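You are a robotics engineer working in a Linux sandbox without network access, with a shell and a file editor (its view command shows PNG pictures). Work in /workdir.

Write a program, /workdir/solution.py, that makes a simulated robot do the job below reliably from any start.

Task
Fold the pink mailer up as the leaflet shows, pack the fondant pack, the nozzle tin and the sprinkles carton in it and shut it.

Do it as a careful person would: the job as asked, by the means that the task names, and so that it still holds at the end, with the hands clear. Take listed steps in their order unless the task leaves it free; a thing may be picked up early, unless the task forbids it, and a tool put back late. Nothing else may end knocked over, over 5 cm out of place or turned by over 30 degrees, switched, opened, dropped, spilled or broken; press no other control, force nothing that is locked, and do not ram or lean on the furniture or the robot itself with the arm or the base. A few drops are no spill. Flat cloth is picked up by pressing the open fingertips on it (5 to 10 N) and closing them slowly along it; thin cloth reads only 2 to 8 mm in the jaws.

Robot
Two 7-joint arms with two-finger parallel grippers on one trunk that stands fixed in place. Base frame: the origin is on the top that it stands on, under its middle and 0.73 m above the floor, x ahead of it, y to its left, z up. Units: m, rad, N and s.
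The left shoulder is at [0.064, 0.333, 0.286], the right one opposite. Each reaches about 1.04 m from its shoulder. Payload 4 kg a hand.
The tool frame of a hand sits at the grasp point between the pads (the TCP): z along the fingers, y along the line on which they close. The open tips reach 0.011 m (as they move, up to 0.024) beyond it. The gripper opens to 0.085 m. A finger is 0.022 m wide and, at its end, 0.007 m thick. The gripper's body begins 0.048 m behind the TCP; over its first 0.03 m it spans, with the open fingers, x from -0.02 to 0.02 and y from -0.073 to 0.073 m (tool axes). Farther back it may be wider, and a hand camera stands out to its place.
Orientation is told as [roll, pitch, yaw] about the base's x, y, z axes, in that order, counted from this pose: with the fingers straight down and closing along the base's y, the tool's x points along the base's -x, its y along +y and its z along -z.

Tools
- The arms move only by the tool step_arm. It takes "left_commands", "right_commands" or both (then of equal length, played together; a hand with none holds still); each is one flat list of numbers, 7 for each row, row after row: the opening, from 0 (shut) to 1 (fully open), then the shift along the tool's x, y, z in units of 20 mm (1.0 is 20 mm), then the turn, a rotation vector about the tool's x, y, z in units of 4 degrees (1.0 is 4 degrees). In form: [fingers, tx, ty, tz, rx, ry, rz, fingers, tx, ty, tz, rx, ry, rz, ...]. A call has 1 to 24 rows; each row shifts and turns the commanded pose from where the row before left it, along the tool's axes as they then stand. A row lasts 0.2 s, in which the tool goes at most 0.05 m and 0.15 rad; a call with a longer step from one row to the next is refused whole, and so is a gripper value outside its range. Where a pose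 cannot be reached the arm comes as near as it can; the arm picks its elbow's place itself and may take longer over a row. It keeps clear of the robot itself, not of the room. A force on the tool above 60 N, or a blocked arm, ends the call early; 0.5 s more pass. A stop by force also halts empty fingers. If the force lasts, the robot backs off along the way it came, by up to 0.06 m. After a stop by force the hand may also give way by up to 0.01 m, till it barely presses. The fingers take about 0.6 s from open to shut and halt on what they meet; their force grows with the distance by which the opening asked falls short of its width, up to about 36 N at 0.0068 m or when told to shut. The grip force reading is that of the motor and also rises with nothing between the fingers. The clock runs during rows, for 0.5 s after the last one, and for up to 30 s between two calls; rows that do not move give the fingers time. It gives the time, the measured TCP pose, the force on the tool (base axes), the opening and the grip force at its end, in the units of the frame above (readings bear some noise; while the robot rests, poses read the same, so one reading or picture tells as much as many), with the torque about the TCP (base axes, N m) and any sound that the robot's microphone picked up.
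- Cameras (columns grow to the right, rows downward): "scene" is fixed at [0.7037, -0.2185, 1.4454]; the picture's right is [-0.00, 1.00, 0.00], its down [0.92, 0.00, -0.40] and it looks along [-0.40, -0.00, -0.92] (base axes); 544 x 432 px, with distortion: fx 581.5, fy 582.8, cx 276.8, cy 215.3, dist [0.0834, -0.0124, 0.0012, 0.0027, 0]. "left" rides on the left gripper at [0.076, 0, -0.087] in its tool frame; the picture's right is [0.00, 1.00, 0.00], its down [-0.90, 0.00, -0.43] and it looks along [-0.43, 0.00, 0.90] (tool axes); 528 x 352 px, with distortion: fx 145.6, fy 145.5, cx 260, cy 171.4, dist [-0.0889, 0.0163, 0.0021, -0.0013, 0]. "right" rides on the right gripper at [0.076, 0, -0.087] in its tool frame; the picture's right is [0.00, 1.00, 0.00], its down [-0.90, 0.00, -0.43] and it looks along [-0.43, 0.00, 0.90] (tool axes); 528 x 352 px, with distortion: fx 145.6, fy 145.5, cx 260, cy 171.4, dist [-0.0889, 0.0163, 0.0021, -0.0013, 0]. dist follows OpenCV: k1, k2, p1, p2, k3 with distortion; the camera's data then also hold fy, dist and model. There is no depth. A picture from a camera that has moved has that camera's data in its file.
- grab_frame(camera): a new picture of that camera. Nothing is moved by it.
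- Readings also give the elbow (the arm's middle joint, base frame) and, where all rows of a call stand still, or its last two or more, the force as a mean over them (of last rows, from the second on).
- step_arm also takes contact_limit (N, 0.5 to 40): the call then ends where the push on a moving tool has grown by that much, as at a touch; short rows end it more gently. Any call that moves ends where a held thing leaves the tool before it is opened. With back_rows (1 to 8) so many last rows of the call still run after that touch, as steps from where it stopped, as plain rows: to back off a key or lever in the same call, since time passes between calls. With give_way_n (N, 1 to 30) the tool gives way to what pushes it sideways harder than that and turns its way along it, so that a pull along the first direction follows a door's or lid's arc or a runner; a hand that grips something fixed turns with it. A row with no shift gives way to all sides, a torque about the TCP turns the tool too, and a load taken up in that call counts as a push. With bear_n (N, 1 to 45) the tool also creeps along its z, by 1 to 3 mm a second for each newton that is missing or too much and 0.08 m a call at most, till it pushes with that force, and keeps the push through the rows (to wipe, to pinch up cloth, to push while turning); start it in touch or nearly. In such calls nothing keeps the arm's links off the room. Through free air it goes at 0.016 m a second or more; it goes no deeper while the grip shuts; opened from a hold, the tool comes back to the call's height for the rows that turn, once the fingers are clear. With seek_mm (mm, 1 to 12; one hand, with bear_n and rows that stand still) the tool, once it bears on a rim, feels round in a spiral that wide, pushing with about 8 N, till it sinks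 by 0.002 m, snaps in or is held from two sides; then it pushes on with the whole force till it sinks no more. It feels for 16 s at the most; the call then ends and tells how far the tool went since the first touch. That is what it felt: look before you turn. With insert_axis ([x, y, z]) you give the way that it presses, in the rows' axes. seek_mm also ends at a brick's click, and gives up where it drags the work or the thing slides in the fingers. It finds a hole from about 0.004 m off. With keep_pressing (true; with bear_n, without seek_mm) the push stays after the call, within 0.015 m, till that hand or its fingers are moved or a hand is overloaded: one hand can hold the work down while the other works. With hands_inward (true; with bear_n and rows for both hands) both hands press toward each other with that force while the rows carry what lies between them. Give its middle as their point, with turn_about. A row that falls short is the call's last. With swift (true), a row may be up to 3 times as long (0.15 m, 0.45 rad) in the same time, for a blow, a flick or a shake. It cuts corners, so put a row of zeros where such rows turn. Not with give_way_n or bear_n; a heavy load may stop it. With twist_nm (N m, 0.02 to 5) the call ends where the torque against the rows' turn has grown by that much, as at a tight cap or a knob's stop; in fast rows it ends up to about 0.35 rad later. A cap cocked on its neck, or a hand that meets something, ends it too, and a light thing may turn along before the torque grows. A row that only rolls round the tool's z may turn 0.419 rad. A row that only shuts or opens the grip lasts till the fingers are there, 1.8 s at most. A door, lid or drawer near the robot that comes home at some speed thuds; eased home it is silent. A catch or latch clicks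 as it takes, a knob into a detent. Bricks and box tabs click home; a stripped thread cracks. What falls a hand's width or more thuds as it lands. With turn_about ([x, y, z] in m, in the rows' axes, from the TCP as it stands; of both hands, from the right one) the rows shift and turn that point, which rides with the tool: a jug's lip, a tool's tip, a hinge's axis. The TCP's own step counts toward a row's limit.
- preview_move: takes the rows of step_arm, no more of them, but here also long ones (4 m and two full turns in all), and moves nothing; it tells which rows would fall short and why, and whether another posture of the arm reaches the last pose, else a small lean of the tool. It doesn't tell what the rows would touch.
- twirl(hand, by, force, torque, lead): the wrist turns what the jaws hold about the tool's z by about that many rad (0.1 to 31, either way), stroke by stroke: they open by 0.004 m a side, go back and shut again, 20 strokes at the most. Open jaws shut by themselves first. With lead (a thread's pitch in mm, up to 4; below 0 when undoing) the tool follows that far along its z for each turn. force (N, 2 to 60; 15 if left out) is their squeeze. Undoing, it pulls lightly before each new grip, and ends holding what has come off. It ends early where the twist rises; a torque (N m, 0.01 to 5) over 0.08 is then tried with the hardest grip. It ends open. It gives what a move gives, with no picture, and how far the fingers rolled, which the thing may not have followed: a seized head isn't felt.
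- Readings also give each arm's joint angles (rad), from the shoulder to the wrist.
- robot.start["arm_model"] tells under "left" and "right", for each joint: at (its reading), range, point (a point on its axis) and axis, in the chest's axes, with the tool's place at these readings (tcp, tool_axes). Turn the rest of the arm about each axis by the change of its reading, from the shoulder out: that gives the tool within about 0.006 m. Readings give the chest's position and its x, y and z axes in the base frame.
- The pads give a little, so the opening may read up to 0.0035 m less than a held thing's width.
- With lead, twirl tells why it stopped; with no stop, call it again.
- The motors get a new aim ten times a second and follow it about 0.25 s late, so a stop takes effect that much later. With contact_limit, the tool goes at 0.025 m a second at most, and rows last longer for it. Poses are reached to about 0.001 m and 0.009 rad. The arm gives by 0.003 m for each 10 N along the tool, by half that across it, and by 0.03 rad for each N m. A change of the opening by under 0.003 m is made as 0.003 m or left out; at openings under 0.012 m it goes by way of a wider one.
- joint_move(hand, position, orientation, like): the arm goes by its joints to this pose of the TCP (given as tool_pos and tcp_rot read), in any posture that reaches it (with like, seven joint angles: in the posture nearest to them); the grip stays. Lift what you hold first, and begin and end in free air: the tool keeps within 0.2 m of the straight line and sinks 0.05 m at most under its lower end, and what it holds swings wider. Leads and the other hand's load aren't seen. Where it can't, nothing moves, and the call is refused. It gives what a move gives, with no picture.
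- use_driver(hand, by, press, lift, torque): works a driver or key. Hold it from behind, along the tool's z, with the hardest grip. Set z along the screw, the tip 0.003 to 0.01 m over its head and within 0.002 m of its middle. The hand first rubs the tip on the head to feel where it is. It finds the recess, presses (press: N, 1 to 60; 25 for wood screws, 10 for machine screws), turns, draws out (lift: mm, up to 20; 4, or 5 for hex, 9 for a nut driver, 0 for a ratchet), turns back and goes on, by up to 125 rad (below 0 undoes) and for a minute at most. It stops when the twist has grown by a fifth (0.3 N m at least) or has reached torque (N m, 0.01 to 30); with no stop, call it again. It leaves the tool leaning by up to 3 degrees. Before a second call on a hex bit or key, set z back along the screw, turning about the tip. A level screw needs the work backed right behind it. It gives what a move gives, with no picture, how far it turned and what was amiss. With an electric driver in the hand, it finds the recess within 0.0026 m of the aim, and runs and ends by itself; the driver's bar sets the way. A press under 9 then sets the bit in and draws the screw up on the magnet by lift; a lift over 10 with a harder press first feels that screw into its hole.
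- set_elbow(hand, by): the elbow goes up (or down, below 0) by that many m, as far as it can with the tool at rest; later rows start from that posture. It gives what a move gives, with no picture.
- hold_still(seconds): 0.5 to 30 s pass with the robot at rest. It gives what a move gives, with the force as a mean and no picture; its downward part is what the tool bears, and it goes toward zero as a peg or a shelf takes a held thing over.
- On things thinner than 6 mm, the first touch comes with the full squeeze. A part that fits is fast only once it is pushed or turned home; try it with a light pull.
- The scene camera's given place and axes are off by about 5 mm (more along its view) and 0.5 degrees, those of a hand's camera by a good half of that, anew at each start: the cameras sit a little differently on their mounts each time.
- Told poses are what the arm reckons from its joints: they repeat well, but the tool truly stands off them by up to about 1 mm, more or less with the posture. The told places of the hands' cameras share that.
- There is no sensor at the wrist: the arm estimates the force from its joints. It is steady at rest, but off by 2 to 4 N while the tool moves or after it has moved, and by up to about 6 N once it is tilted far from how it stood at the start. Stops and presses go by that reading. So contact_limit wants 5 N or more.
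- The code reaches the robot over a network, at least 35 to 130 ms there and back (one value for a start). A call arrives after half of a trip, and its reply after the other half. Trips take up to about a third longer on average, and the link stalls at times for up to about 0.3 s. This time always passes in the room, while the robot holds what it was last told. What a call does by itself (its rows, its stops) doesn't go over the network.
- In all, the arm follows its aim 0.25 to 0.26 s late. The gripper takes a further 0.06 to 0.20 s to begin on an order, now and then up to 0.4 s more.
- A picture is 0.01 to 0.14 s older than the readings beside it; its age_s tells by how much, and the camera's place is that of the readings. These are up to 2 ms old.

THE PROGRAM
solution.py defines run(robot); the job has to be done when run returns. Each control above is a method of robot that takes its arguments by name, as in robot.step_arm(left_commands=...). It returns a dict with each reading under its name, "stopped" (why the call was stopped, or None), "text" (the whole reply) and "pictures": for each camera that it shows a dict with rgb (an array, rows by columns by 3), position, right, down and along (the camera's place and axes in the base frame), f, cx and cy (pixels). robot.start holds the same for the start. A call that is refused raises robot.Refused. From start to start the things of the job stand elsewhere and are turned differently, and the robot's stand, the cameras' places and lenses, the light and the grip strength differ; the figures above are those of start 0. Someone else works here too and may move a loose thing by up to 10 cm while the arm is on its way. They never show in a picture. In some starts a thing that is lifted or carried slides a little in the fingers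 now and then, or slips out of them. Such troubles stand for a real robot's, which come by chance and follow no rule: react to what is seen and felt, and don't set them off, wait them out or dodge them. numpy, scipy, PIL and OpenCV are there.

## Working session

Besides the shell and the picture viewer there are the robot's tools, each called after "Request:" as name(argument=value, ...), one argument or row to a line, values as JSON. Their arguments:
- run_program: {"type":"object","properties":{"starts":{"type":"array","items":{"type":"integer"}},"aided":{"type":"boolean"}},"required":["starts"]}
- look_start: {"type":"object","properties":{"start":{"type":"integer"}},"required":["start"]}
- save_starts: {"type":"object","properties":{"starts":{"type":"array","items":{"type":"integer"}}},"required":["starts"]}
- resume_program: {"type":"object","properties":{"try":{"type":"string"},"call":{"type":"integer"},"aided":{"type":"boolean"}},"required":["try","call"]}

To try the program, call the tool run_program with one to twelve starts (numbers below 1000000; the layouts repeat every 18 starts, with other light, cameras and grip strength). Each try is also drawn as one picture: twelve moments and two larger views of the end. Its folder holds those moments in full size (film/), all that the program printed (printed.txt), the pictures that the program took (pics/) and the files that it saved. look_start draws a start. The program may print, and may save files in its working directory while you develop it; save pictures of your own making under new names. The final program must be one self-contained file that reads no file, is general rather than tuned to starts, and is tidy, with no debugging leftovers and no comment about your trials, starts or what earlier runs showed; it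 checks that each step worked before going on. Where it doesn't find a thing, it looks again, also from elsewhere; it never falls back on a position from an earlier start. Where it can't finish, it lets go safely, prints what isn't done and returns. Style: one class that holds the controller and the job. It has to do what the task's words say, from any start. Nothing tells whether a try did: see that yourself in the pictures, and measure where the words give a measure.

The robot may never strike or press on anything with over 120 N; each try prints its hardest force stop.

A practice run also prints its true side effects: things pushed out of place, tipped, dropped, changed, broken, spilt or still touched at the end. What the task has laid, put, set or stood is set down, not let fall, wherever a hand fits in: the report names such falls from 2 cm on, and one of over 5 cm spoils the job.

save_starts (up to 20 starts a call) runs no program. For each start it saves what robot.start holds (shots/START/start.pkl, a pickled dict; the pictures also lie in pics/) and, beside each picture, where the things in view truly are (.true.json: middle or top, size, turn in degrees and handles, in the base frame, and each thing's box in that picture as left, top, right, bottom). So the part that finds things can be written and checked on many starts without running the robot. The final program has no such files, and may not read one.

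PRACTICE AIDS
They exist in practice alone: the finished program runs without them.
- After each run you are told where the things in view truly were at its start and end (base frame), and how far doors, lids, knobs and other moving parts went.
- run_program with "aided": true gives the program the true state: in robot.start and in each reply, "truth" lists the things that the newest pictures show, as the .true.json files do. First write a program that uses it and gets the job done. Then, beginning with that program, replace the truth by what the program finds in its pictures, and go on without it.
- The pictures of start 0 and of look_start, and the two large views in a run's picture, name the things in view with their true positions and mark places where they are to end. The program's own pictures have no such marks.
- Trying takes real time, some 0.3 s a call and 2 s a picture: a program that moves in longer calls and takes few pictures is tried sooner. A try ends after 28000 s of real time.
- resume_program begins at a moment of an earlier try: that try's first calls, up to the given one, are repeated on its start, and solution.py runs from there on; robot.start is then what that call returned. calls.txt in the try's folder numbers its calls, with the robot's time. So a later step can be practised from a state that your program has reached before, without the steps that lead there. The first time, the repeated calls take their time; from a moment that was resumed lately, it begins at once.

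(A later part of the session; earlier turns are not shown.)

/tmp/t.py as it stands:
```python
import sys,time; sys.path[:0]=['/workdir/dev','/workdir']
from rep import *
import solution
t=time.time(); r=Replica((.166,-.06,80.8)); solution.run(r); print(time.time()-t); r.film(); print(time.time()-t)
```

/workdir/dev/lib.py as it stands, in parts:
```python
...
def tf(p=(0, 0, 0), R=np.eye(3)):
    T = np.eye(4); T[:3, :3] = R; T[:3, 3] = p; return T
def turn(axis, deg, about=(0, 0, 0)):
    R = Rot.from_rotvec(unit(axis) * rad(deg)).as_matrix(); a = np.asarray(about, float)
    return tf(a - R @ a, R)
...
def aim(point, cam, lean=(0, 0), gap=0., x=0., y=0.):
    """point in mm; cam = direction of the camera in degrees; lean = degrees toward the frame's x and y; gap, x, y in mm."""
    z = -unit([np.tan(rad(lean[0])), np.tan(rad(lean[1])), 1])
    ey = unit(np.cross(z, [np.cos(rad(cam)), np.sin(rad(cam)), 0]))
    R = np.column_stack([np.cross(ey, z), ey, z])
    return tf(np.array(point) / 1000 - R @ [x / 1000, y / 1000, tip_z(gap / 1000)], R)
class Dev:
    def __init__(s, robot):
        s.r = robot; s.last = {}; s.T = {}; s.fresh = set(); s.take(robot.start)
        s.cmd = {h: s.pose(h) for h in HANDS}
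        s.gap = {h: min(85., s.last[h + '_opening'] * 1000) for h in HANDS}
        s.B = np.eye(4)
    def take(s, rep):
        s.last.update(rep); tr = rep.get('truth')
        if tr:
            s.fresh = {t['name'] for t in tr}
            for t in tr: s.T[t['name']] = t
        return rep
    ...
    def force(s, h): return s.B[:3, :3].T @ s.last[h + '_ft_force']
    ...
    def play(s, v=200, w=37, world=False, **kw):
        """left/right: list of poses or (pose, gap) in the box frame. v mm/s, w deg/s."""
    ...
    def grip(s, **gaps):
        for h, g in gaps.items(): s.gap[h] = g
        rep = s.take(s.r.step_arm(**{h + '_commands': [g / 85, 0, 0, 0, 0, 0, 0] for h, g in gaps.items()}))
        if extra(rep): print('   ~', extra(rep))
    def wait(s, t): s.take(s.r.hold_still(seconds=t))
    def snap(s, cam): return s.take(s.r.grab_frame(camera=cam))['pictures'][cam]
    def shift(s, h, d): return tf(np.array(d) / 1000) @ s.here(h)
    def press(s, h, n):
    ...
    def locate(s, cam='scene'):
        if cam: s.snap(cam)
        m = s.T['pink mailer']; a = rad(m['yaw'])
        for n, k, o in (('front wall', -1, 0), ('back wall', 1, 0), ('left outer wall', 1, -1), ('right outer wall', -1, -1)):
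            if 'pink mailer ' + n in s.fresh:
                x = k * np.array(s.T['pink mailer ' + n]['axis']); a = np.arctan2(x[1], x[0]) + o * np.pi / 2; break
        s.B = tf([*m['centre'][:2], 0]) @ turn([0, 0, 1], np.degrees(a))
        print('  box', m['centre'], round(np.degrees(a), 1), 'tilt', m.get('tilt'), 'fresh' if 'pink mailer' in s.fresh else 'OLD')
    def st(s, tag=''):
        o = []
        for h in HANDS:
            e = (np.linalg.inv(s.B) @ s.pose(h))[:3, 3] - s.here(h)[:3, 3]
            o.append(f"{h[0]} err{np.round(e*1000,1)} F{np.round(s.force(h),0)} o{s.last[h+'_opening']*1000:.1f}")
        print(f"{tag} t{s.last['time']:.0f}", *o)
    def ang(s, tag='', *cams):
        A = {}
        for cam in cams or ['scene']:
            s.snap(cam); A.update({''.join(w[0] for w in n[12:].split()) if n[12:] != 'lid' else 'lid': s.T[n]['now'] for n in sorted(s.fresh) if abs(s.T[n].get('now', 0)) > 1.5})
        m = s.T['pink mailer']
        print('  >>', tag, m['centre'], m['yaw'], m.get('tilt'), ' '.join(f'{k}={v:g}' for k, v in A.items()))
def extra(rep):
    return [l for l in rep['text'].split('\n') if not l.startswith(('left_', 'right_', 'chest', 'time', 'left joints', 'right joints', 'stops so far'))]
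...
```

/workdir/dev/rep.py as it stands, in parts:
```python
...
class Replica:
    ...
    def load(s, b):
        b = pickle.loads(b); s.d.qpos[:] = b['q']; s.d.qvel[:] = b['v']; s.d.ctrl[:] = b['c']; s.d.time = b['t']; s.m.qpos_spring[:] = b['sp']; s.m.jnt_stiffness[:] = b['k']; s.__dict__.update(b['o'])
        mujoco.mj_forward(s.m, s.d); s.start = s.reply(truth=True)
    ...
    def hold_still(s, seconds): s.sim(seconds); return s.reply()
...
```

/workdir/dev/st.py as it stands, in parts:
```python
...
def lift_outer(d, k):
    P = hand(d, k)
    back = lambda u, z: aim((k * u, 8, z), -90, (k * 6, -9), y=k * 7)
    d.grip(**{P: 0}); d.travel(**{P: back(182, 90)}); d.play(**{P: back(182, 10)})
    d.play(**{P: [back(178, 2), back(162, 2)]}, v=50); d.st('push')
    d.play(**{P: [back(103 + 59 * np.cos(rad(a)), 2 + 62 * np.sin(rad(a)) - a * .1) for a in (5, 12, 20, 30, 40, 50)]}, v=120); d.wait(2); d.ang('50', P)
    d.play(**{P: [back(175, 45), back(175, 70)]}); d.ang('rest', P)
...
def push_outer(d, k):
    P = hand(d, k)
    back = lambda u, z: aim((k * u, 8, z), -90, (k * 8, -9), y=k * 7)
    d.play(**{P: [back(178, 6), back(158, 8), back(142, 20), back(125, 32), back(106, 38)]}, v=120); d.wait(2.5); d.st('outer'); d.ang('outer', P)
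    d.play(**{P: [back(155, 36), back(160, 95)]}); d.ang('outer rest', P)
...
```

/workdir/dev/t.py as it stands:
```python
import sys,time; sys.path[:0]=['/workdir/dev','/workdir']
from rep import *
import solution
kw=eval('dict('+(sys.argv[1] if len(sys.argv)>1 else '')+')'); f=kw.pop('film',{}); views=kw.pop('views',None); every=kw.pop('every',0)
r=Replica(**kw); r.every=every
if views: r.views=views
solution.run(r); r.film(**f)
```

View /workdir/v/m.png

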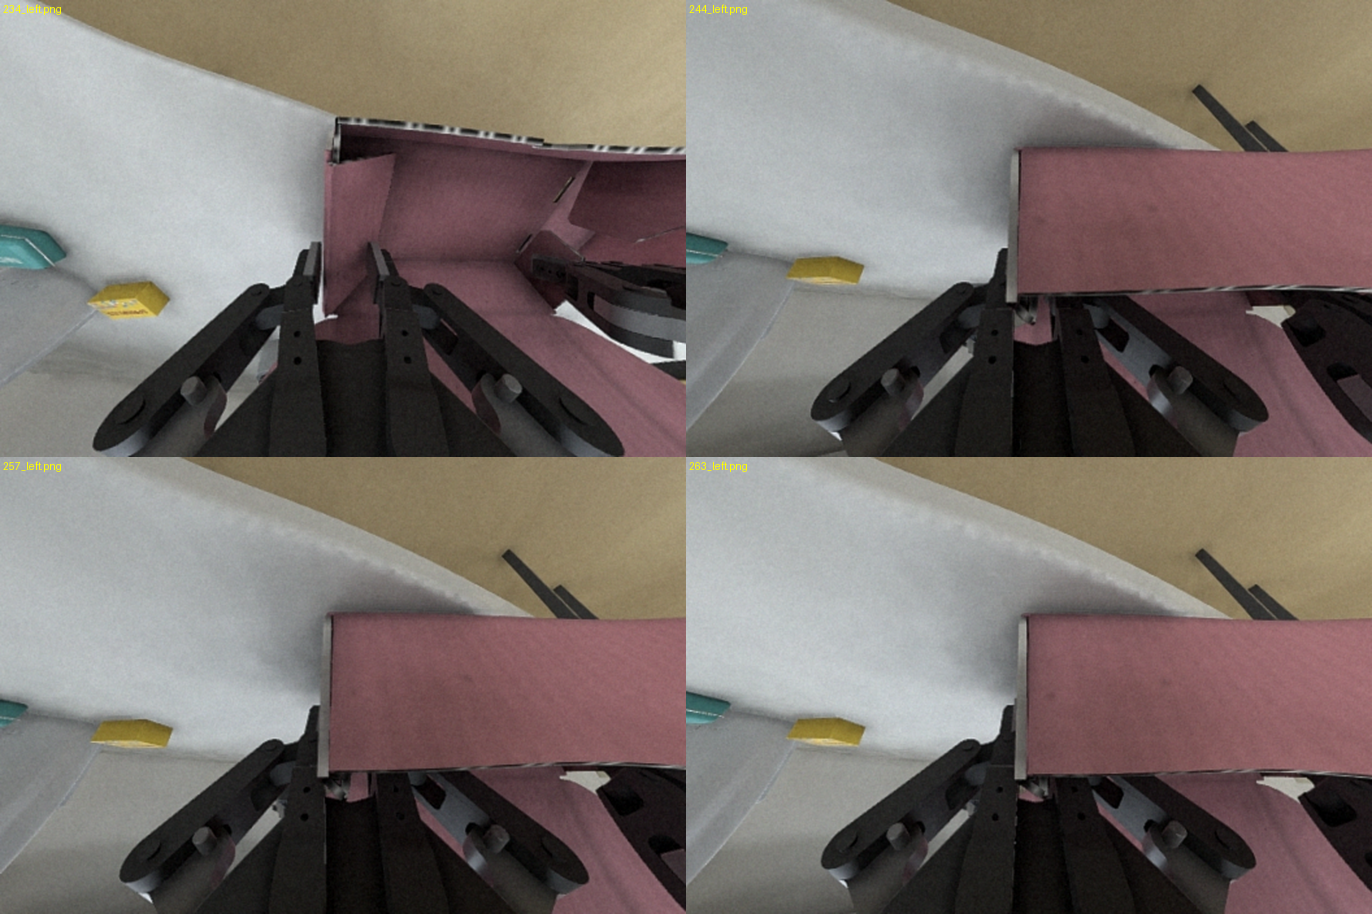

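```bash
cd /workdir && grep -n "" runs/026_start8/calls.txt | sed -n 181,196p | tr '\n' ' '; cat > dev/e24.py <<'E'
def run(robot):
    rep = type(robot).__name__ == 'Replica'
    if rep: robot.load(open('/workdir/v/s2.pkl', 'rb').read())
    d = Dev(robot); d.locate('left'); d.gap['right'] = 0
    k = 1; P = 'left'; name = 'pink mailer right'
    pad = lambda u, z, gap, lean, v=8, fore=-9: (aim((k * u, v, z), -90, (k * lean, fore), gap=gap, y=-k * gap / 2), gap)
    if rep:
        lift_outer(d, 1); push_outer(d, 1)
        d.grip(**{P: 85}); d.play(**{P: [pad(156, 90, 85, 15), pad(156, 34, 85, 15)]})
        d.play(**{P: [pad(130, 42, 85, 15), pad(104.5, 53, 85, 15)]}, v=100)
        d.play(**{P: [pad(104.5, 53, 65, 15), pad(104.5, 53, 45, 15), pad(104.5, 42, 40, 8), pad(104.5, 36, 32, 0)]}, v=60)
    else: d.B = tf((.319, -.07, 0)) @ turn([0, 0, 1], 109.3)
    d.play(**{P: [pad(105, 38, 32, 0, 15, -25), pad(105, 40, 32, 0, 30, -48)]}, v=60); d.st('lean'); d.ang('lean', P)
    d.play(**{P: [pad(105, 40, 24, 0, 30, -48), pad(105, 40, 17, 0, 30, -48)]}, v=30); d.grip(**{P: 17}); d.st('narrow'); d.ang('narrow', P)
    for z in (35, 31, 27, 23, 20, 17, 14, 11, 8):
        d.play(**{P: pad(105.5, z, 17, 0, 30, -48)}, v=30); d.wait(1); d.st(f'seat {z}'); print(d.B[:3, :3].T @ d.last.get('left_wrist_torque', [0, 0, 0])); d.ang('seat', P)
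        if d.force(P)[2] > 36 or d.T[name + ' wall top']['now'] > 86: break
    for g in (0, 0, 22):
        d.grip(**{P: g}); d.wait(1.5); d.st('squeeze'); d.ang('squeeze', P)
    d.play(**{P: pad(110, 45, 22, 0, 30, -48)}, v=60); d.st('free'); d.ang('free', P)
E
cat dev/lib.py dev/st.py dev/e24.py > solution.py; time python3 dev/t.py "pose=(.305,0,90),views=[(-90,10,.35),(0,10,.45)],film=dict(cols=5,most=5)" 2>&1 | cut -c1-200 | tail -42 | grep -v '^\['
```

```text
181:181 253.7 s grab_frame 182:182 255.8 s step_arm 183:183 258.9 s hold_still 184:184 259.0 s grab_frame 185:185 260.5 s step_arm 186:186 260.6 s grab_frame 187:187 262.1 s step_arm 188:188 263.6 s step_arm 189:189 265.1 s step_arm 190:190 265.2 s grab_frame 191:191 267.2 s step_arm 192:192 267.4 s grab_frame 193:193 269.2 s step_arm 194:194 270.6 s step_arm 195:195 270.7 s grab_frame 196:196 271.8 s step_arm lean t160 l err[ 0.3 -0.8  0.6] F[ 1. -2.  2.] o32.9 r err[-0.2  0.4 -0.1] F[-1.  1.  5.] o2.8
      contacts: L back ear/R pad1 27, L back ear/R pad-1 24, L pad-1/R wall top 2, L pad-1/R outer wall 12, L pad1/R inner wall 4 ['left wrist x 0.40', 'left wrist x 0.42', 'left wrist x 0.45', 'left 
  >> lean [0.3124, -0.0711, 0.0015] 110.3 0.0 bw=87.5 fw=78 lbe=89.9 lfe=82.9 liw=78.7 llw=-1.8 lwt=17.3 rbe=89.9 rfe=89.6 riw=115.6 row=88.7 rwt=27.6 tf=1.7
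narrow t161 l err[-1.  -0.2  0.3] F[-2. -0.  1.] o18.5 r err[ 0.   0.4 -0.1] F[-0.  1.  5.] o2.8
      contacts: L back ear/R pad1 17, L back ear/R pad-1 13, L pad-1/R outer wall 6, L pad1/R inner wall 5 ['left wrist x 0.48', 'left wrist x 0.49']
  >> narrow [0.3121, -0.0708, 0.0015] 110.5 0.0 bw=87.5 fw=77.9 lbe=89.8 lfe=83 liw=78.7 llw=-1.9 lwt=17.2 rbe=90.1 rfe=90 riw=128.6 row=90 rwt=32.1 tf=1.8
seat 35 t163 l err[-1.  -0.1  1. ] F[-2. -0.  3.] o17.9 r err[ 0.1  0.3 -0.1] F[-0.  1.  5.] o2.7
      contacts: L back ear/R pad1 9, L back ear/R pad-1 9, L pad-1/R outer wall 4, L pad1/R inner wall 7 ['left wrist x 0.48']
  >> seat [0.3121, -0.0706, 0.0015] 110.5 0.0 bw=87.5 fw=78 lbe=89.7 lfe=82.9 liw=78.7 llw=-1.8 lwt=17.2 rbe=90.1 rfe=90 riw=127.2 row=90 rwt=36.9 tf=1.8
seat 31 t165 l err[-1.  -0.2  1.5] F[-2. -0.  5.] o17.9 r err[ 0.2  0.2 -0.1] F[-0.  0.  5.] o2.8
      contacts: L back ear/R pad1 10, L back ear/R pad-1 10, L pad-1/R outer wall 3, L pad1/R inner wall 4, L palm/R wall top 2 ['left wrist x 0.48']
  >> seat [0.3122, -0.0705, 0.0015] 110.5 0.0 bw=87.5 fw=78.1 lbe=89.7 lfe=82.8 liw=78.6 llw=-1.7 lwt=17.2 rbe=90.1 rfe=90 riw=127.5 row=90.1 rwt=38 tf=1.6
seat 27 t167 l err[-1.1 -0.5  4.6] F[-2. -1. 15.] o18.0 r err[ 0.2  0.1 -0.1] F[-0.  0.  6.] o2.8
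      contacts: L back ear/R pad1 10, L back ear/R pad-1 10, L pad-1/R outer wall 3, L palm/R wall top 12, L pad1/R inner wall 4 ['left wrist x 0.48']
  >> seat [0.3123, -0.0705, 0.0015] 110.5 0.0 bw=87.4 fw=78.3 lbe=89.8 lfe=82.6 liw=78.6 llw=-1.7 lwt=17.2 rbe=90.1 rfe=90 riw=126.6 row=90 rwt=39.2
seat 23 t168 l err[-1.1 -0.8  7.9] F[-2. -2. 26.] o18.3 r err[ 0.2  0.1 -0. ] F[-0.  0.  6.] o2.8
      contacts: L back ear/R pad1 10, L back ear/R pad-1 14, L pad-1/R outer wall 3, L palm/R wall top 22, L pad1/R inner wall 3 ['left wrist x 0.48']
  >> seat [0.3124, -0.0705, 0.0015] 110.5 0.0 bw=87.3 fw=78.4 lbe=89.7 lfe=82.4 liw=78.5 llw=-1.6 lwt=17.2 rbe=90 rfe=90 riw=124.8 row=89.9 rwt=41.3
seat 20 t170 l err[-1.2 -1.  10.2] F[-2. -2. 34.] o18.6 r err[ 0.1  0.  -0. ] F[-0.  0.  6.] o2.8
      contacts: L back ear/R pad1 10, L back ear/R pad-1 14, L pad-1/R outer wall 5, L palm/R wall top 30, L pad1/R inner wall 3 ['left wrist x 0.48']
  >> seat [0.3125, -0.0705, 0.0015] 110.5 0.0 bw=87.2 fw=78.5 lbe=89.8 lfe=82.3 liw=78.5 llw=-1.6 lwt=17.3 rbe=90 rfe=89.9 riw=122.4 row=89.8 rwt=43.9
seat 17 t172 l err[-1.1 -1.1 12.5] F[-2. -2. 41.] o19.1 r err[ 0.1 -0.1  0. ] F[-0. -0.  6.] o2.8
      contacts: L back ear/R pad1 9, L back ear/R pad-1 9, L pad-1/R outer wall 6, L palm/R wall top 36, L pad1/R inner wall 2 ['left wrist x 0.48']
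  >> seat [0.3126, -0.0705, 0.0015] 110.5 0.0 bw=87.2 fw=78.6 lbe=89.7 lfe=82.1 liw=78.4 llw=-1.6 lwt=17.2 rbe=89.9 rfe=89.8 riw=118.2 row=89.5 rwt=48.5
squeeze t174 l err[ 2.6 -0.2 11.9] F[ 5. -0. 39.] o8.6 r err[-1.  -0.5 -0.2] F[-2. -1.  5.] o2.8
      contacts: L back ear/R pad1 11, L back ear/R pad-1 15, L pad-1/R outer wall 24, L palm/R wall top 54, L pad1/R inner wall 38 ['left wrist x 0.48']
  >> squeeze [0.3125, -0.0713, 0.0015] 110.9 0.0 bw=87.5 fw=78.4 lbe=89.5 lfe=82.8 liw=78.7 llw=-1.7 lwt=17.1 rbe=89.9 rfe=90 riw=123.2 rlw=-1.8 row=90.1 rwt=56.6 tf=1.9
squeeze t177 l err[ 2.6  0.3 11.9] F[ 5.  1. 39.] o8.7 r err[-1.  -0.2 -0.3] F[-2. -0.  5.] o2.8
      contacts: L back ear/R pad1 10, L back ear/R pad-1 15, L pad-1/R outer wall 16, L palm/R wall top 26, L pad1/R inner wall 16 ['left wrist x 0.48']
  >> squeeze [0.3121, -0.0714, 0.0015] 110.9 0.0 bw=87.7 fw=78.1 lbe=89.4 lfe=82.9 liw=78.6 llw=-1.6 lwt=17.1 rbe=90 rfe=90 riw=122.9 rlw=-1.9 row=90.1 rwt=56.9 tf=2
squeeze t179 l err[ 1.4  0.1 10.2] F[ 3.  0. 34.] o22.2 r err[-0.9  0.1 -0.3] F[-2.  0.  5.] o2.8
      contacts: L back ear/R pad1 11, L back ear/R pad-1 15, L pad-1/R outer wall 14, L palm/R wall top 34, L pad1/R inner wall 12 ['left wrist x 0.48']
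  >> squeeze [0.312, -0.0714, 0.0015] 110.8 0.0 bw=87.8 fw=78.7 lbe=89.5 lfe=82.8 liw=78.5 llw=-1.6 lwt=17.2 rbe=90.1 rfe=91.5 riw=99.2 rlw=-1.7 row=90.1 rwt=71.2 tf=1.7
free t181 l err[-1.4  0.1 -0.2] F[-3.  0. -1.] o22.8 r err[ 1.1 -0.1 -0.3] F[ 2. -0.  5.] o2.8
      contacts: L back ear/R pad1 22, L back ear/R pad-1 16, L palm/R wall top 30, L pad1/R inner wall 5, L pad-1/R outer wall 2 ['left wrist x 0.48']
  >> free [0.3098, -0.0692, 0.0016] 111.6 0.0 bw=87.8 fw=78.7 lbe=88.5 lfe=83 liw=78.6 llw=-1.7 lwt=17 rbe=89.8 rfe=89.5 riw=109 row=88.2 rwt=46.1 tf=1.8
real	0m13.724s
user	0m13.565s
sys	0m0.168s
```

```bash
cd /workdir && python3 - <<'E'
s=open('/workdir/dev/e24.py').read()
a=s.index("    d.play(**{P: [pad(105, 40, 24"); b=s.index("    d.play(**{P: pad(110, 45")
s=s[:a]+'''    G = lambda z, u=99.8: aim((k * u, 30, z), -90, (0, -48))
    tq = lambda: print('    torque', d.B[:3, :3].T @ d.last.get('left_wrist_torque', [0, 0, 0]))
    d.play(**{P: [pad(105, 40, 24, 0, 30, -48), (G(40), 14)]}, v=30); d.grip(**{P: 0}); d.grip(**{P: 0}); d.wait(1.5); d.st('pinch'); d.ang('pinch', P)
    d.grip(**{P: 15}); d.st('loose'); d.ang('loose', P)
    for z in (33, 29, 25, 21, 18, 15, 12, 9):
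        d.play(**{P: G(z)}, v=30); d.wait(.5); d.st(f'seat {z}'); tq(); d.ang('seat', P)
        if d.force(P)[2] > 34 or d.T[name + ' wall top']['now'] > 86: break
    d.play(**{P: (G(z, 98), 20)}, v=30); d.wait(2); d.st('wide'); tq(); d.ang('wide', P)
    for g in (0, 22, 0, 22):
        d.grip(**{P: g}); d.wait(1.5); d.st('squeeze'); d.ang('squeeze', P)
'''+s[b:]
open('/workdir/dev/e24.py','w').write(s)
E
cat dev/lib.py dev/st.py dev/e24.py > solution.py; time python3 dev/t.py "pose=(.305,0,90),views=[(-90,10,.35),(0,10,.45)],film=dict(cols=5,most=5)" 2>&1 | cut -c1-200 | grep -v 'contacts\|torque' | tail -28
```

```text
  >> lean [0.3124, -0.0711, 0.0015] 110.3 0.0 bw=87.5 fw=78 lbe=89.9 lfe=82.9 liw=78.7 llw=-1.8 lwt=17.3 rbe=89.9 rfe=89.6 riw=115.6 row=88.7 rwt=27.6 tf=1.7
pinch t164 l err[ 0.5 -0.1 -1.5] F[ 1. -0. -5.] o7.2 r err[-0.3  0.  -0.4] F[-1.  0.  4.] o2.6
  >> pinch [0.3122, -0.0702, 0.0038] 110.5 1.2 bw=88 fw=82.9 lbe=89.9 lfe=83.2 liw=79.2 lwt=17 rbe=89.8 rfe=89.1 riw=136.6 row=90.5 rwt=43 tf=1.7
loose t166 l err[-1.3  0.  -0.2] F[-3.  0. -1.] o16.1 r err[ 1.2 -0.2 -0.4] F[ 2. -0.  4.] o2.7
  >> loose [0.3114, -0.0691, 0.0019] 110.9 0.2 bw=87.6 fw=82.9 lbe=89.3 lfe=82.9 liw=78.3 lwt=16.9 rbe=89.9 rfe=90 riw=128.4 row=89.9 rwt=37.6 tf=2
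seat 33 t167 l err[-1.3  0.1  0.9] F[-3.  0.  3.] o15.8 r err[ 0.9 -0.2 -0.4] F[ 1. -0.  4.] o2.8
  >> seat [0.3114, -0.0694, 0.0015] 111.0 0.0 bw=87.7 fw=82.8 lbe=89.1 lfe=82.9 liw=78.3 lwt=17.3 rbe=90 rfe=90 riw=128.2 row=90 rwt=40.3 tf=2.1
seat 29 t168 l err[-1.4 -0.1  3. ] F[-3. -0. 10.] o15.9 r err[ 0.9 -0.2 -0.4] F[ 1. -0.  4.] o2.8
  >> seat [0.3114, -0.0694, 0.0015] 111.0 0.0 bw=87.7 fw=82.8 lbe=89 lfe=82.8 liw=78.3 lwt=17.3 rbe=90 rfe=90 riw=127.6 row=90 rwt=41.4 tf=2
seat 25 t170 l err[-1.5 -0.3  6.2] F[-3. -1. 20.] o16.1 r err[ 0.9 -0.2 -0.4] F[ 1. -0.  4.] o2.8
  >> seat [0.3114, -0.0695, 0.0015] 111.0 0.0 bw=87.6 fw=82.8 lbe=89.1 lfe=82.7 liw=78.3 lwt=17.3 rbe=90 rfe=90 riw=125.8 row=89.9 rwt=43.4 tf=2
seat 21 t171 l err[-1.5 -0.5  9.4] F[-3. -1. 31.] o16.5 r err[ 0.9 -0.2 -0.4] F[ 1. -0.  4.] o2.8
  >> seat [0.3114, -0.0695, 0.0015] 111.0 0.0 bw=87.6 fw=82.8 lbe=89.1 lfe=82.6 liw=78.3 lwt=17.3 rbe=89.9 rfe=89.9 riw=123 row=89.7 rwt=46.3 tf=2
seat 18 t172 l err[-1.5 -0.7 11.7] F[-3. -1. 39.] o16.9 r err[ 0.8 -0.2 -0.4] F[ 1. -0.  5.] o2.8
  >> seat [0.3114, -0.0695, 0.0015] 111.0 0.0 bw=87.6 fw=82.8 lbe=89 lfe=82.5 liw=78.2 lwt=17.3 rbe=89.9 rfe=89.9 riw=119.6 row=89.5 rwt=50 tf=1.9
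wide t175 l err[-0.9 -0.7 10.3] F[-2. -1. 34.] o20.3 r err[ 0.8 -0.1 -0.4] F[ 1. -0.  5.] o2.8
  >> wide [0.3114, -0.0695, 0.0015] 111.0 0.0 bw=87.6 fw=80.7 lbe=89 lfe=82.4 liw=78.3 lwt=17.5 rbe=89.9 rfe=89.8 riw=103.2 row=89.3 rwt=63.9 tf=1.9
squeeze t177 l err[ 2.8  0.9 10.6] F[ 6.  2. 35.] o8.8 r err[-0.2 -0.2 -0.5] F[-1. -0.  4.] o2.8
  >> squeeze [0.3109, -0.0704, 0.0015] 111.4 0.0 bw=87.9 fw=79.8 lbe=88.8 lfe=82.7 liw=78.1 llw=-1.9 lwt=17.3 lid=-2.4 rbe=90 rfe=90 riw=120.8 row=90.1 rwt=59.2 tf=2.2
squeeze t180 l err[2.  0.9 9.4] F[ 4.  2. 31.] o22.2 r err[-0.2 -0.  -0.6] F[-1. -0.  4.] o2.8
  >> squeeze [0.3108, -0.0705, 0.0015] 111.3 0.0 bw=88.1 fw=79.7 lbe=88.8 lfe=82.6 liw=78 llw=-1.8 lwt=17.5 rbe=90.7 rfe=90.5 riw=99.4 row=90.1 rwt=71.6 tf=1.8
   ~ ['click']
squeeze t183 l err[2.5 2.8 8. ] F[ 5.  6. 26.] o9.5 r err[-0.3  0.8 -1. ] F[-1.  2.  2.] o2.7
  >> squeeze [0.3093, -0.0711, 0.0015] 111.5 0.0 bw=89.3 fw=79.9 lbe=88.7 lfe=83.7 liw=78.4 llw=-1.7 low=2.1 lwt=16.8 lid=-2.1 rbe=90 rfe=90.1 riw=90.7 rlw=-1.8 row=90 rwt=90.1 tf=2.2
squeeze t186 l err[2.4 2.7 7.8] F[ 5.  5. 26.] o22.0 r err[-0.4  0.8 -1.1] F[-1.  2.  2.] o2.8
  >> squeeze [0.3094, -0.0711, 0.0015] 111.5 0.0 bw=89.4 fw=80.2 lbe=88.7 lfe=83.8 liw=78.2 llw=-1.7 low=2.2 lwt=17.2 rbe=90.1 rfe=90.1 riw=90 rlw=-1.6 row=90 rwt=90.1 tf=1.9
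free t187 l err[-0. -0. -0.] F[-0. -0. -0.] o22.0 r err[ 0.   0.4 -1.1] F[-0.  1.  2.] o2.8
  >> free [0.3109, -0.0707, 0.0015] 110.9 0.0 bw=89.4 fw=80.2 lbe=89.3 lfe=83.8 liw=78.2 llw=-1.7 lwt=17.3 rbe=90 rfe=89.9 riw=90 rlw=-1.6 row=89.9 rwt=89.6 tf=2
real	0m14.304s
user	0m14.387s
sys	0m0.099s
```

Request:
resume_program(
  try="026_start8",
  call=192,
  aided=true,
)

```text
start 8: the program ran to its end; ended at 316 s after 51 calls; force stops 0; side effects: kit box left back ear is still touched; kit box right inner is still touched; picture: runs/027_start8/film.png
truly, at the start (base frame, m): pink mailer middle [0.166, -0.06, 0.002], turned 81.0 degrees; fondant pack middle [0.187, -0.383, 0.012], turned 0.0 degrees; pink mailer inside top [0.162, -0.059, 0.003], turned 81.0 degrees; nozzle tin middle [0.157, 0.322, 0.011], turned 93.0 degrees; sprinkles carton middle [0.091, 0.226, 0.013], turned 119.0 degrees; pink mailer right front ear middle [0.269, 0.049, 0.002], turned to -0.0 degrees (shut 90.0, open 0.0); pink mailer left front ear middle [0.228, -0.197, 0.002], turned to -0.0 degrees (shut 90.0, open 0.0); pink mailer right inner wall middle [0.198, 0.134, 0.002], turned to 0.0 degrees (shut 90.0, open 0.0); pink mailer right wall top middle [0.193, 0.103, 0.002], turned to 0.0 degrees (shut 90.0, open 0.0); pink mailer front wall middle [0.25, -0.074, 0.002], turned to 0.0 degrees (shut 90.0, open 0.0); pink mailer right outer wall middle [0.188, 0.071, 0.002], turned to -0.0 degrees (shut 90.0, open 0.0); pink mailer left outer wall middle [0.144, -0.191, 0.002], turned to -0.0 degrees (shut 90.0, open 0.0); pink mailer left wall top middle [0.139, -0.222, 0.002], turned to 0.0 degrees (shut 90.0, open 0.0); pink mailer left inner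 wall middle [0.134, -0.254, 0.002], turned to 0.0 degrees (shut 90.0, open 0.0); pink mailer right back ear middle [0.103, 0.077, 0.002], turned to 0.0 degrees (shut 90.0, open 0.0)
truly, at the end (base frame, m): pink mailer middle [0.315, -0.069, 0.002], turned 111.0 degrees; fondant pack middle [0.187, -0.383, 0.012], turned 0.0 degrees; pink mailer inside top [0.312, -0.07, 0.003], turned 111.0 degrees; nozzle tin middle [0.157, 0.322, 0.011], turned 93.0 degrees; sprinkles carton middle [0.091, 0.226, 0.013], turned 119.0 degrees; pink mailer right wall top middle [0.279, 0.027, 0.062], turned to 45.8 degrees (shut 90.0, open 0.0); pink mailer left back ear middle [0.319, -0.174, 0.031], turned to 89.3 degrees (shut 90.0, open 0.0); pink mailer right inner wall middle [0.285, 0.013, 0.039], turned to 109.3 degrees (shut 90.0, open 0.0); pink mailer right outer wall middle [0.279, 0.029, 0.031], turned to 88.8 degrees (shut 90.0, open 0.0); pink mailer right back ear middle [0.248, 0.013, 0.031], turned to 89.3 degrees (shut 90.0, open 0.0); pink mailer right front ear middle [0.313, 0.038, 0.032], turned to 89.2 degrees (shut 90.0, open 0.0); pink mailer left outer wall middle [0.362, -0.192, 0.002], turned to 0.6 degrees (shut 90.0, open 0.0); pink mailer left front ear middle [0.385, -0.151, 0.032], turned to 85.4 degrees (shut 90.0, open 0.0); pink mailer left inner wall middle [0.373, -0.221, 0.032], turned to 88.5 degrees (shut 90.0, open 0.0); pink mailer left wall top middle [0.374, -0.223, 0.003], turned to 10.2 degrees (shut 90.0, open 0.0); pink mailer right lid wing middle [0.213, 0.014, 0.115], turned to 0.3 degrees (shut 90.0, open 0.0)
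truly, parts that move: pink mailer right front ear turns from 90 (shut) to 0 (open) degrees: -0 at the start, -0 to 91.1 on the way, 89.2 at the end; pink mailer left front ear turns from 90 (shut) to 0 (open) degrees: -0 at the start, -0 to 85.5 on the way, 85.4 at the end; pink mailer right inner wall turns from 90 (shut) to 0 (open) degrees: 0 at the start, 0 to 126.4 on the way, 109.3 at the end; pink mailer right wall top turns from 90 (shut) to 0 (open) degrees: 0 at the start, 0 to 69.9 on the way, 45.8 at the end; pink mailer front wall turns from 90 (shut) to 0 (open) degrees: 0 at the start, 0 to 0 on the way, 0 at the end; pink mailer right outer wall turns from 90 (shut) to 0 (open) degrees: -0 at the start, -0 to 90.6 on the way, 88.8 at the end; pink mailer left outer wall turns from 90 (shut) to 0 (open) degrees: -0 at the start, -0 to 0.7 on the way, 0.6 at the end; pink mailer left wall top turns from 90 (shut) to 0 (open) degrees: 0 at the start, 0 to 10.3 on the way, 10.2 at the end
torque [-0.201 -0.332  0.19 ]
  >> seat [0.315, -0.068, 0.002] 111.0 0 lbe=89 lfe=85.4 liw=88.5 lwt=10.2 rbe=90 rfe=89.9 riw=122.2 row=90.4 rwt=48.4
seat 18 t288 l err[0.3 0.2 6. ] F[ 1.  0. 16.] o16.0 r err[ 1.4 -0.2  0. ] F[ 1. -0.  6.] o2.7
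    torque [-0.404 -0.367  0.19 ]
  >> seat [0.315, -0.068, 0.002] 111.0 0 lbe=89 lfe=85.4 liw=88.5 lwt=10.2 rbe=90 rfe=89.9 riw=121.7 row=90.4 rwt=49.1
seat 15 t291 l err[ 0.  -0.2  8.4] F[ 4. -0. 23.] o16.0 r err[ 1.3 -0.1  0. ] F[ 0. -0.  6.] o2.7
    torque [-0.708 -0.388  0.27 ]
  >> seat [0.315, -0.068, 0.002] 111.0 0 lbe=89 lfe=85.4 liw=88.5 lwt=10.2 rbe=90.4 rfe=90.1 riw=120.4 row=90.4 rwt=50.5
seat 12 t293 l err[-0.  -0.4 10.9] F[ 3.  1. 28.] o16.0 r err[ 1.3 -0.1  0. ] F[ 0. -0.  6.] o2.7
    torque [-0.997 -0.456  0.24 ]
  >> seat [0.315, -0.068, 0.002] 111.0 0 lbe=89 lfe=85.4 liw=88.5 lwt=10.2 rbe=90.7 rfe=90.3 riw=119 row=90.5 rwt=52
seat 9 t295 l err[-0.2 -0.5 13. ] F[ 4.  1. 33.] o16.3 r err[ 1.2 -0.2  0. ] F[ 0. -0.  6.] o2.7
    torque [-1.178 -0.52   0.24 ]
  >> seat [0.315, -0.068, 0.002] 111.0 0 lbe=89 lfe=85.4 liw=88.5 lwt=10.2 rbe=91.2 rfe=90.8 riw=115.5 row=90.5 rwt=55.6
wide t299 l err[ 1.5 -0.6 11.4] F[ 8.  0. 32.] o20.4 r err[ 1.1 -0.2  0. ] F[0. 0. 6.] o2.7
    torque [-1.21  -0.127  0.24 ]
  >> wide [0.315, -0.068, 0.002] 111.0 0 lbe=89.1 lfe=85.4 liw=88.5 lwt=10.2 rbe=92.2 rfe=91 riw=104 row=90.6 rwt=69.9
squeeze t302 l err[ 2.5 -0.3 11.8] F[ 8.  0. 32.] o12.9 r err[ 0.9 -0.2  0. ] F[-0. -0.  6.] o2.7
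  >> squeeze [0.315, -0.068, 0.002] 111.0 0 lbe=89.1 lfe=85.4 liw=88.5 lwt=10.2 rbe=91.3 rfe=90.8 riw=107.1 row=90.5 rwt=68.7
squeeze t307 l err[ 3.9 -1.1 13. ] F[-1.  1.  2.] o22.8 r err[ 0.9 -0.5  0. ] F[-1. -0.  6.] o2.7
  >> squeeze [0.316, -0.069, 0.002] 111.0 0 lbe=89.3 lfe=85.4 liw=88.5 lwt=10.2 rbe=90 rfe=90.1 riw=110.5 row=90.4 rwt=61.1
squeeze t310 l err[ 4.  -1.3 12.8] F[-1.  1.  2.] o9.2 r err[ 0.9 -0.5  0. ] F[-1. -0.  6.] o2.7
  >> squeeze [0.316, -0.069, 0.002] 111.0 0 lbe=89.3 lfe=85.4 liw=88.5 lwt=10.2 rbe=89.9 rfe=89.9 riw=118.4 row=90.4 rwt=61.2
squeeze t314 l err[ 4.  -1.8 12.9] F[0. 1. 4.] o22.4 r err[ 1.  -0.5  0. ] F[-1. -0.  6.] o2.7
  >> squeeze [0.316, -0.069, 0.002] 111.0 0 lbe=89.5 lfe=85.4 liw=88.5 lwt=10.2 rbe=90 rfe=90 riw=112.5 row=90.4 rwt=59.3
free t316 l err[-0.3  1.  -0.1] F[-1.  1. -1.] o22.4 r err[ 1.  -0.4 -0.1] F[-1.  0.  6.] o2.7
  >> free [0.315, -0.069, 0.002] 111.0 0 lbe=89.3 lfe=85.4 liw=88.5 lwt=10.2 rbe=89.3 rfe=89.2 riw=109.5 row=88.8 rwt=45.8
```

```bash
cd /workdir && head -16 runs/027_start8/printed.txt | cut -c1-170;  sed -n 222,232p runs/027_start8/calls.txt | tr '\n' ' '; cat > dev/e25.py <<'E'
def run(robot):
    d = Dev(robot); d.locate('left'); d.gap['right'] = 0; d.gap['left'] = 20
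    P = 'left'; name = 'pink mailer right'
    for i in range(9):
        if d.force(P)[2] < 47: d.play(**{P: d.shift(P, (.3, 0, -2.5))}, v=30)
        d.wait(1.5); d.st(f'seat'); d.ang('seat', P)
        if d.T[name + ' wall top']['now'] > 86: break
    d.play(**{P: d.shift(P, (0, 0, 45))}, v=60); d.st('free'); d.ang('free', P)
E
cat dev/lib.py dev/st.py dev/e25.py > solution.py
```

```text
  box [0.325, -0.072, 0.002] -253.7 tilt 0 fresh
lean t270 l err[0.2 0.3 0.5] F[-1. -0.  0.] o32.6 r err[ 0.1 -0.1  0.1] F[-3.  0.  6.] o2.7
  >> lean [0.316, -0.07, 0.002] 111.0 0 lbe=89.6 lfe=85.4 liw=88.5 lwt=10.3 rbe=90 rfe=90.1 riw=126.3 row=90.4 rwt=13.3
pinch t276 l err[0.8 0.4 0.5] F[-1.  1.  3.] o15.3 r err[ 2.3 -0.2 -0.1] F[ 1. -0.  6.] o3.1
  >> pinch [0.315, -0.067, 0.002] 111.0 0 lbe=88.9 lfe=85.4 liw=88.5 lwt=10.3 rbe=90.2 rfe=89.9 riw=125.1 row=90.4 rwt=41.8
loose t278 l err[-0.3  0.4  1.4] F[-3.  1.  2.] o16.3 r err[ 1.9 -0.1 -0.1] F[ 1. -0.  6.] o3.1
  >> loose [0.315, -0.068, 0.002] 111.0 0 lbe=88.9 lfe=85.4 liw=88.5 lwt=10.3 rbe=89.9 rfe=89.9 riw=122.9 row=90.4 rwt=40.3
seat 33 t280 l err[-0.1  0.7  1.9] F[-2.  1.  4.] o16.3 r err[ 1.9 -0.1 -0.1] F[ 1. -0.  6.] o3.1
    torque [ 0.233 -0.484 -0.04 ]
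  >> seat [0.315, -0.068, 0.002] 111.0 0 lbe=89 lfe=85.4 liw=88.5 lwt=10.2 rbe=90 rfe=89.9 riw=122.8 row=90.4 rwt=43.7
seat 29 t282 l err[-0.   0.6  1.5] F[-1.  1.  4.] o16.0 r err[ 1.9 -0.1 -0.1] F[1. 0. 6.] o3.1
    torque [ 0.192 -0.512 -0.04 ]
  >> seat [0.315, -0.068, 0.002] 111.0 0 lbe=89 lfe=85.4 liw=88.5 lwt=10.2 rbe=90 rfe=89.9 riw=122.5 row=90.4 rwt=45.9
seat 25 t284 l err[0.2 0.5 0.7] F[-1.  1.  4.] o15.6 r err[ 1.4 -0.2  0. ] F[ 1. -0.  6.] o3.1
    torque [ 0.22 -0.31  0.15]
  >> seat [0.315, -0.068, 0.002] 111.0 0 lbe=89 lfe=85.4 liw=88.5 lwt=10.2 rbe=90 rfe=89.9 riw=122.3 row=90.4 rwt=48.1
222 292.7 s hold_still 223 292.8 s grab_frame 224 293.7 s step_arm 225 294.8 s hold_still 226 295.0 s grab_frame 227 296.4 s step_arm 228 299.0 s hold_still 229 299.1 s grab_frame 230 300.4 s step_arm 231 302.5 s hold_still 232 302.6 s grab_frame 
```

Request:
resume_program(
  try="027_start8",
  call=229,
  aided=true,
)

```text
start 8: the program crashed; ended at 303 s after 4 calls; force stops 0; side effects: kit box left back ear is still touched; kit box right roll is still touched; picture: runs/028_start8/film.png
truly, at the start (base frame, m): pink mailer middle [0.166, -0.06, 0.002], turned 81.0 degrees; fondant pack middle [0.187, -0.383, 0.012], turned 0.0 degrees; pink mailer inside top [0.162, -0.059, 0.003], turned 81.0 degrees; nozzle tin middle [0.157, 0.322, 0.011], turned 93.0 degrees; sprinkles carton middle [0.091, 0.226, 0.013], turned 119.0 degrees; pink mailer right front ear middle [0.269, 0.049, 0.002], turned to -0.0 degrees (shut 90.0, open 0.0); pink mailer left front ear middle [0.228, -0.197, 0.002], turned to -0.0 degrees (shut 90.0, open 0.0); pink mailer right inner wall middle [0.198, 0.134, 0.002], turned to 0.0 degrees (shut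 90.0, open 0.0); pink mailer right wall top middle [0.193, 0.103, 0.002], turned to 0.0 degrees (shut 90.0, open 0.0); pink mailer front wall middle [0.25, -0.074, 0.002], turned to 0.0 degrees (shut 90.0, open 0.0); pink mailer right outer wall middle [0.188, 0.071, 0.002], turned to -0.0 degrees (shut 90.0, open 0.0); pink mailer left outer wall middle [0.144, -0.191, 0.002], turned to -0.0 degrees (shut 90.0, open 0.0); pink mailer left wall top middle [0.139, -0.222, 0.002], turned to 0.0 degrees (shut 90.0, open 0.0); pink mailer left inner wall middle [0.134, -0.254, 0.002], turned to 0.0 degrees (shut 90.0, open 0.0); pink mailer right back ear middle [0.103, 0.077, 0.002], turned to 0.0 degrees (shut 90.0, open 0.0)
truly, at the end (base frame, m): pink mailer middle [0.315, -0.068, 0.002], turned 111.0 degrees; fondant pack middle [0.187, -0.383, 0.012], turned 0.0 degrees; pink mailer inside top [0.311, -0.07, 0.003], turned 111.0 degrees; nozzle tin middle [0.157, 0.322, 0.011], turned 93.0 degrees; sprinkles carton middle [0.091, 0.226, 0.013], turned 119.0 degrees; pink mailer right inner wall middle [0.282, 0.019, 0.033], turned to 103.2 degrees (shut 90.0, open 0.0); pink mailer right outer wall middle [0.278, 0.028, 0.031], turned to 90.6 degrees (shut 90.0, open 0.0); pink mailer left back ear middle [0.319, -0.174, 0.031], turned to 89.1 degrees (shut 90.0, open 0.0); pink mailer right wall top middle [0.28, 0.024, 0.061], turned to 70.5 degrees (shut 90.0, open 0.0); pink mailer right back ear middle [0.248, 0.012, 0.031], turned to 92.2 degrees (shut 90.0, open 0.0); pink mailer right front ear middle [0.313, 0.037, 0.032], turned to 91.1 degrees (shut 90.0, open 0.0); pink mailer left outer wall middle [0.362, -0.192, 0.002], turned to 0.6 degrees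 (shut 90.0, open 0.0); pink mailer left front ear middle [0.384, -0.151, 0.032], turned to 85.4 degrees (shut 90.0, open 0.0); pink mailer left inner wall middle [0.373, -0.221, 0.032], turned to 88.5 degrees (shut 90.0, open 0.0); pink mailer left wall top middle [0.374, -0.222, 0.003], turned to 10.2 degrees (shut 90.0, open 0.0); pink mailer left lid wing middle [0.294, -0.198, 0.115], turned to 0.2 degrees (shut 90.0, open 0.0)
truly, parts that move: pink mailer right front ear turns from 90 (shut) to 0 (open) degrees: -0 at the start, -0 to 91.1 on the way, 91.1 at the end; pink mailer left front ear turns from 90 (shut) to 0 (open) degrees: -0 at the start, -0 to 85.4 on the way, 85.4 at the end; pink mailer right inner wall turns from 90 (shut) to 0 (open) degrees: 0 at the start, 0 to 126.4 on the way, 103.2 at the end; pink mailer right wall top turns from 90 (shut) to 0 (open) degrees: 0 at the start, 0 to 70.5 on the way, 70.5 at the end; pink mailer front wall turns from 90 (shut) to 0 (open) degrees: 0 at the start, 0 to 0 on the way, 0 at the end; pink mailer right outer wall turns from 90 (shut) to 0 (open) degrees: -0 at the start, -0 to 90.6 on the way, 90.6 at the end; pink mailer left outer wall turns from 90 (shut) to 0 (open) degrees: -0 at the start, -0 to 0.7 on the way, 0.6 at the end; pink mailer left wall top turns from 90 (shut) to 0 (open) degrees: 0 at the start, 0 to 10.3 on the way, 10.2 at the end
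  box [0.315, -0.068, 0.002] -248.8 tilt 0 fresh
seat t302 l err[-0.9 -0.1  2.2] F[ 8.  0. 36.] o20.4 r err[-0.2  0.1  0. ] F[-0.  0.  6.] o2.7
  >> seat [0.315, -0.068, 0.002] 111.0 0 lbe=89.1 lfe=85.4 liw=88.5 lwt=10.2 rbe=92.2 rfe=91.1 riw=103.2 row=90.6
Traceback (most recent call last):
  File "solution.py", line 286, in run
    if d.T[name + ' wall top']['now'] > 86: break
       ~~~^^^^^^^^^^^^^^^^^^^^
KeyError: 'pink mailer right wall top'
```

```bash
cd /workdir && sed -i "s/if d.T\[name + ' wall top'\]\['now'\] > 86: break/if d.clicks: break/; s/d.ang('seat', P)/d.ang('seat', P, 'right')/" dev/e25.py && python3 - <<'E'
s=open('/workdir/dev/lib.py').read()
s=s.replace("s.r = robot; s.last = {};","s.r = robot; s.clicks = 0; s.last = {};").replace("        s.last.update(rep); tr =","        s.clicks += rep.get('text', '').lower().count('click')\n        s.last.update(rep); tr =")
s=s.replace("def wait(s, t): s.take(s.r.hold_still(seconds=t))","def wait(s, t):\n        ex = extra(s.take(s.r.hold_still(seconds=t)))\n        if ex: print('   ~', ex)")
open('/workdir/dev/lib.py','w').write(s)
E
cat dev/lib.py dev/st.py dev/e25.py > solution.py
```

```text
(no output)
```

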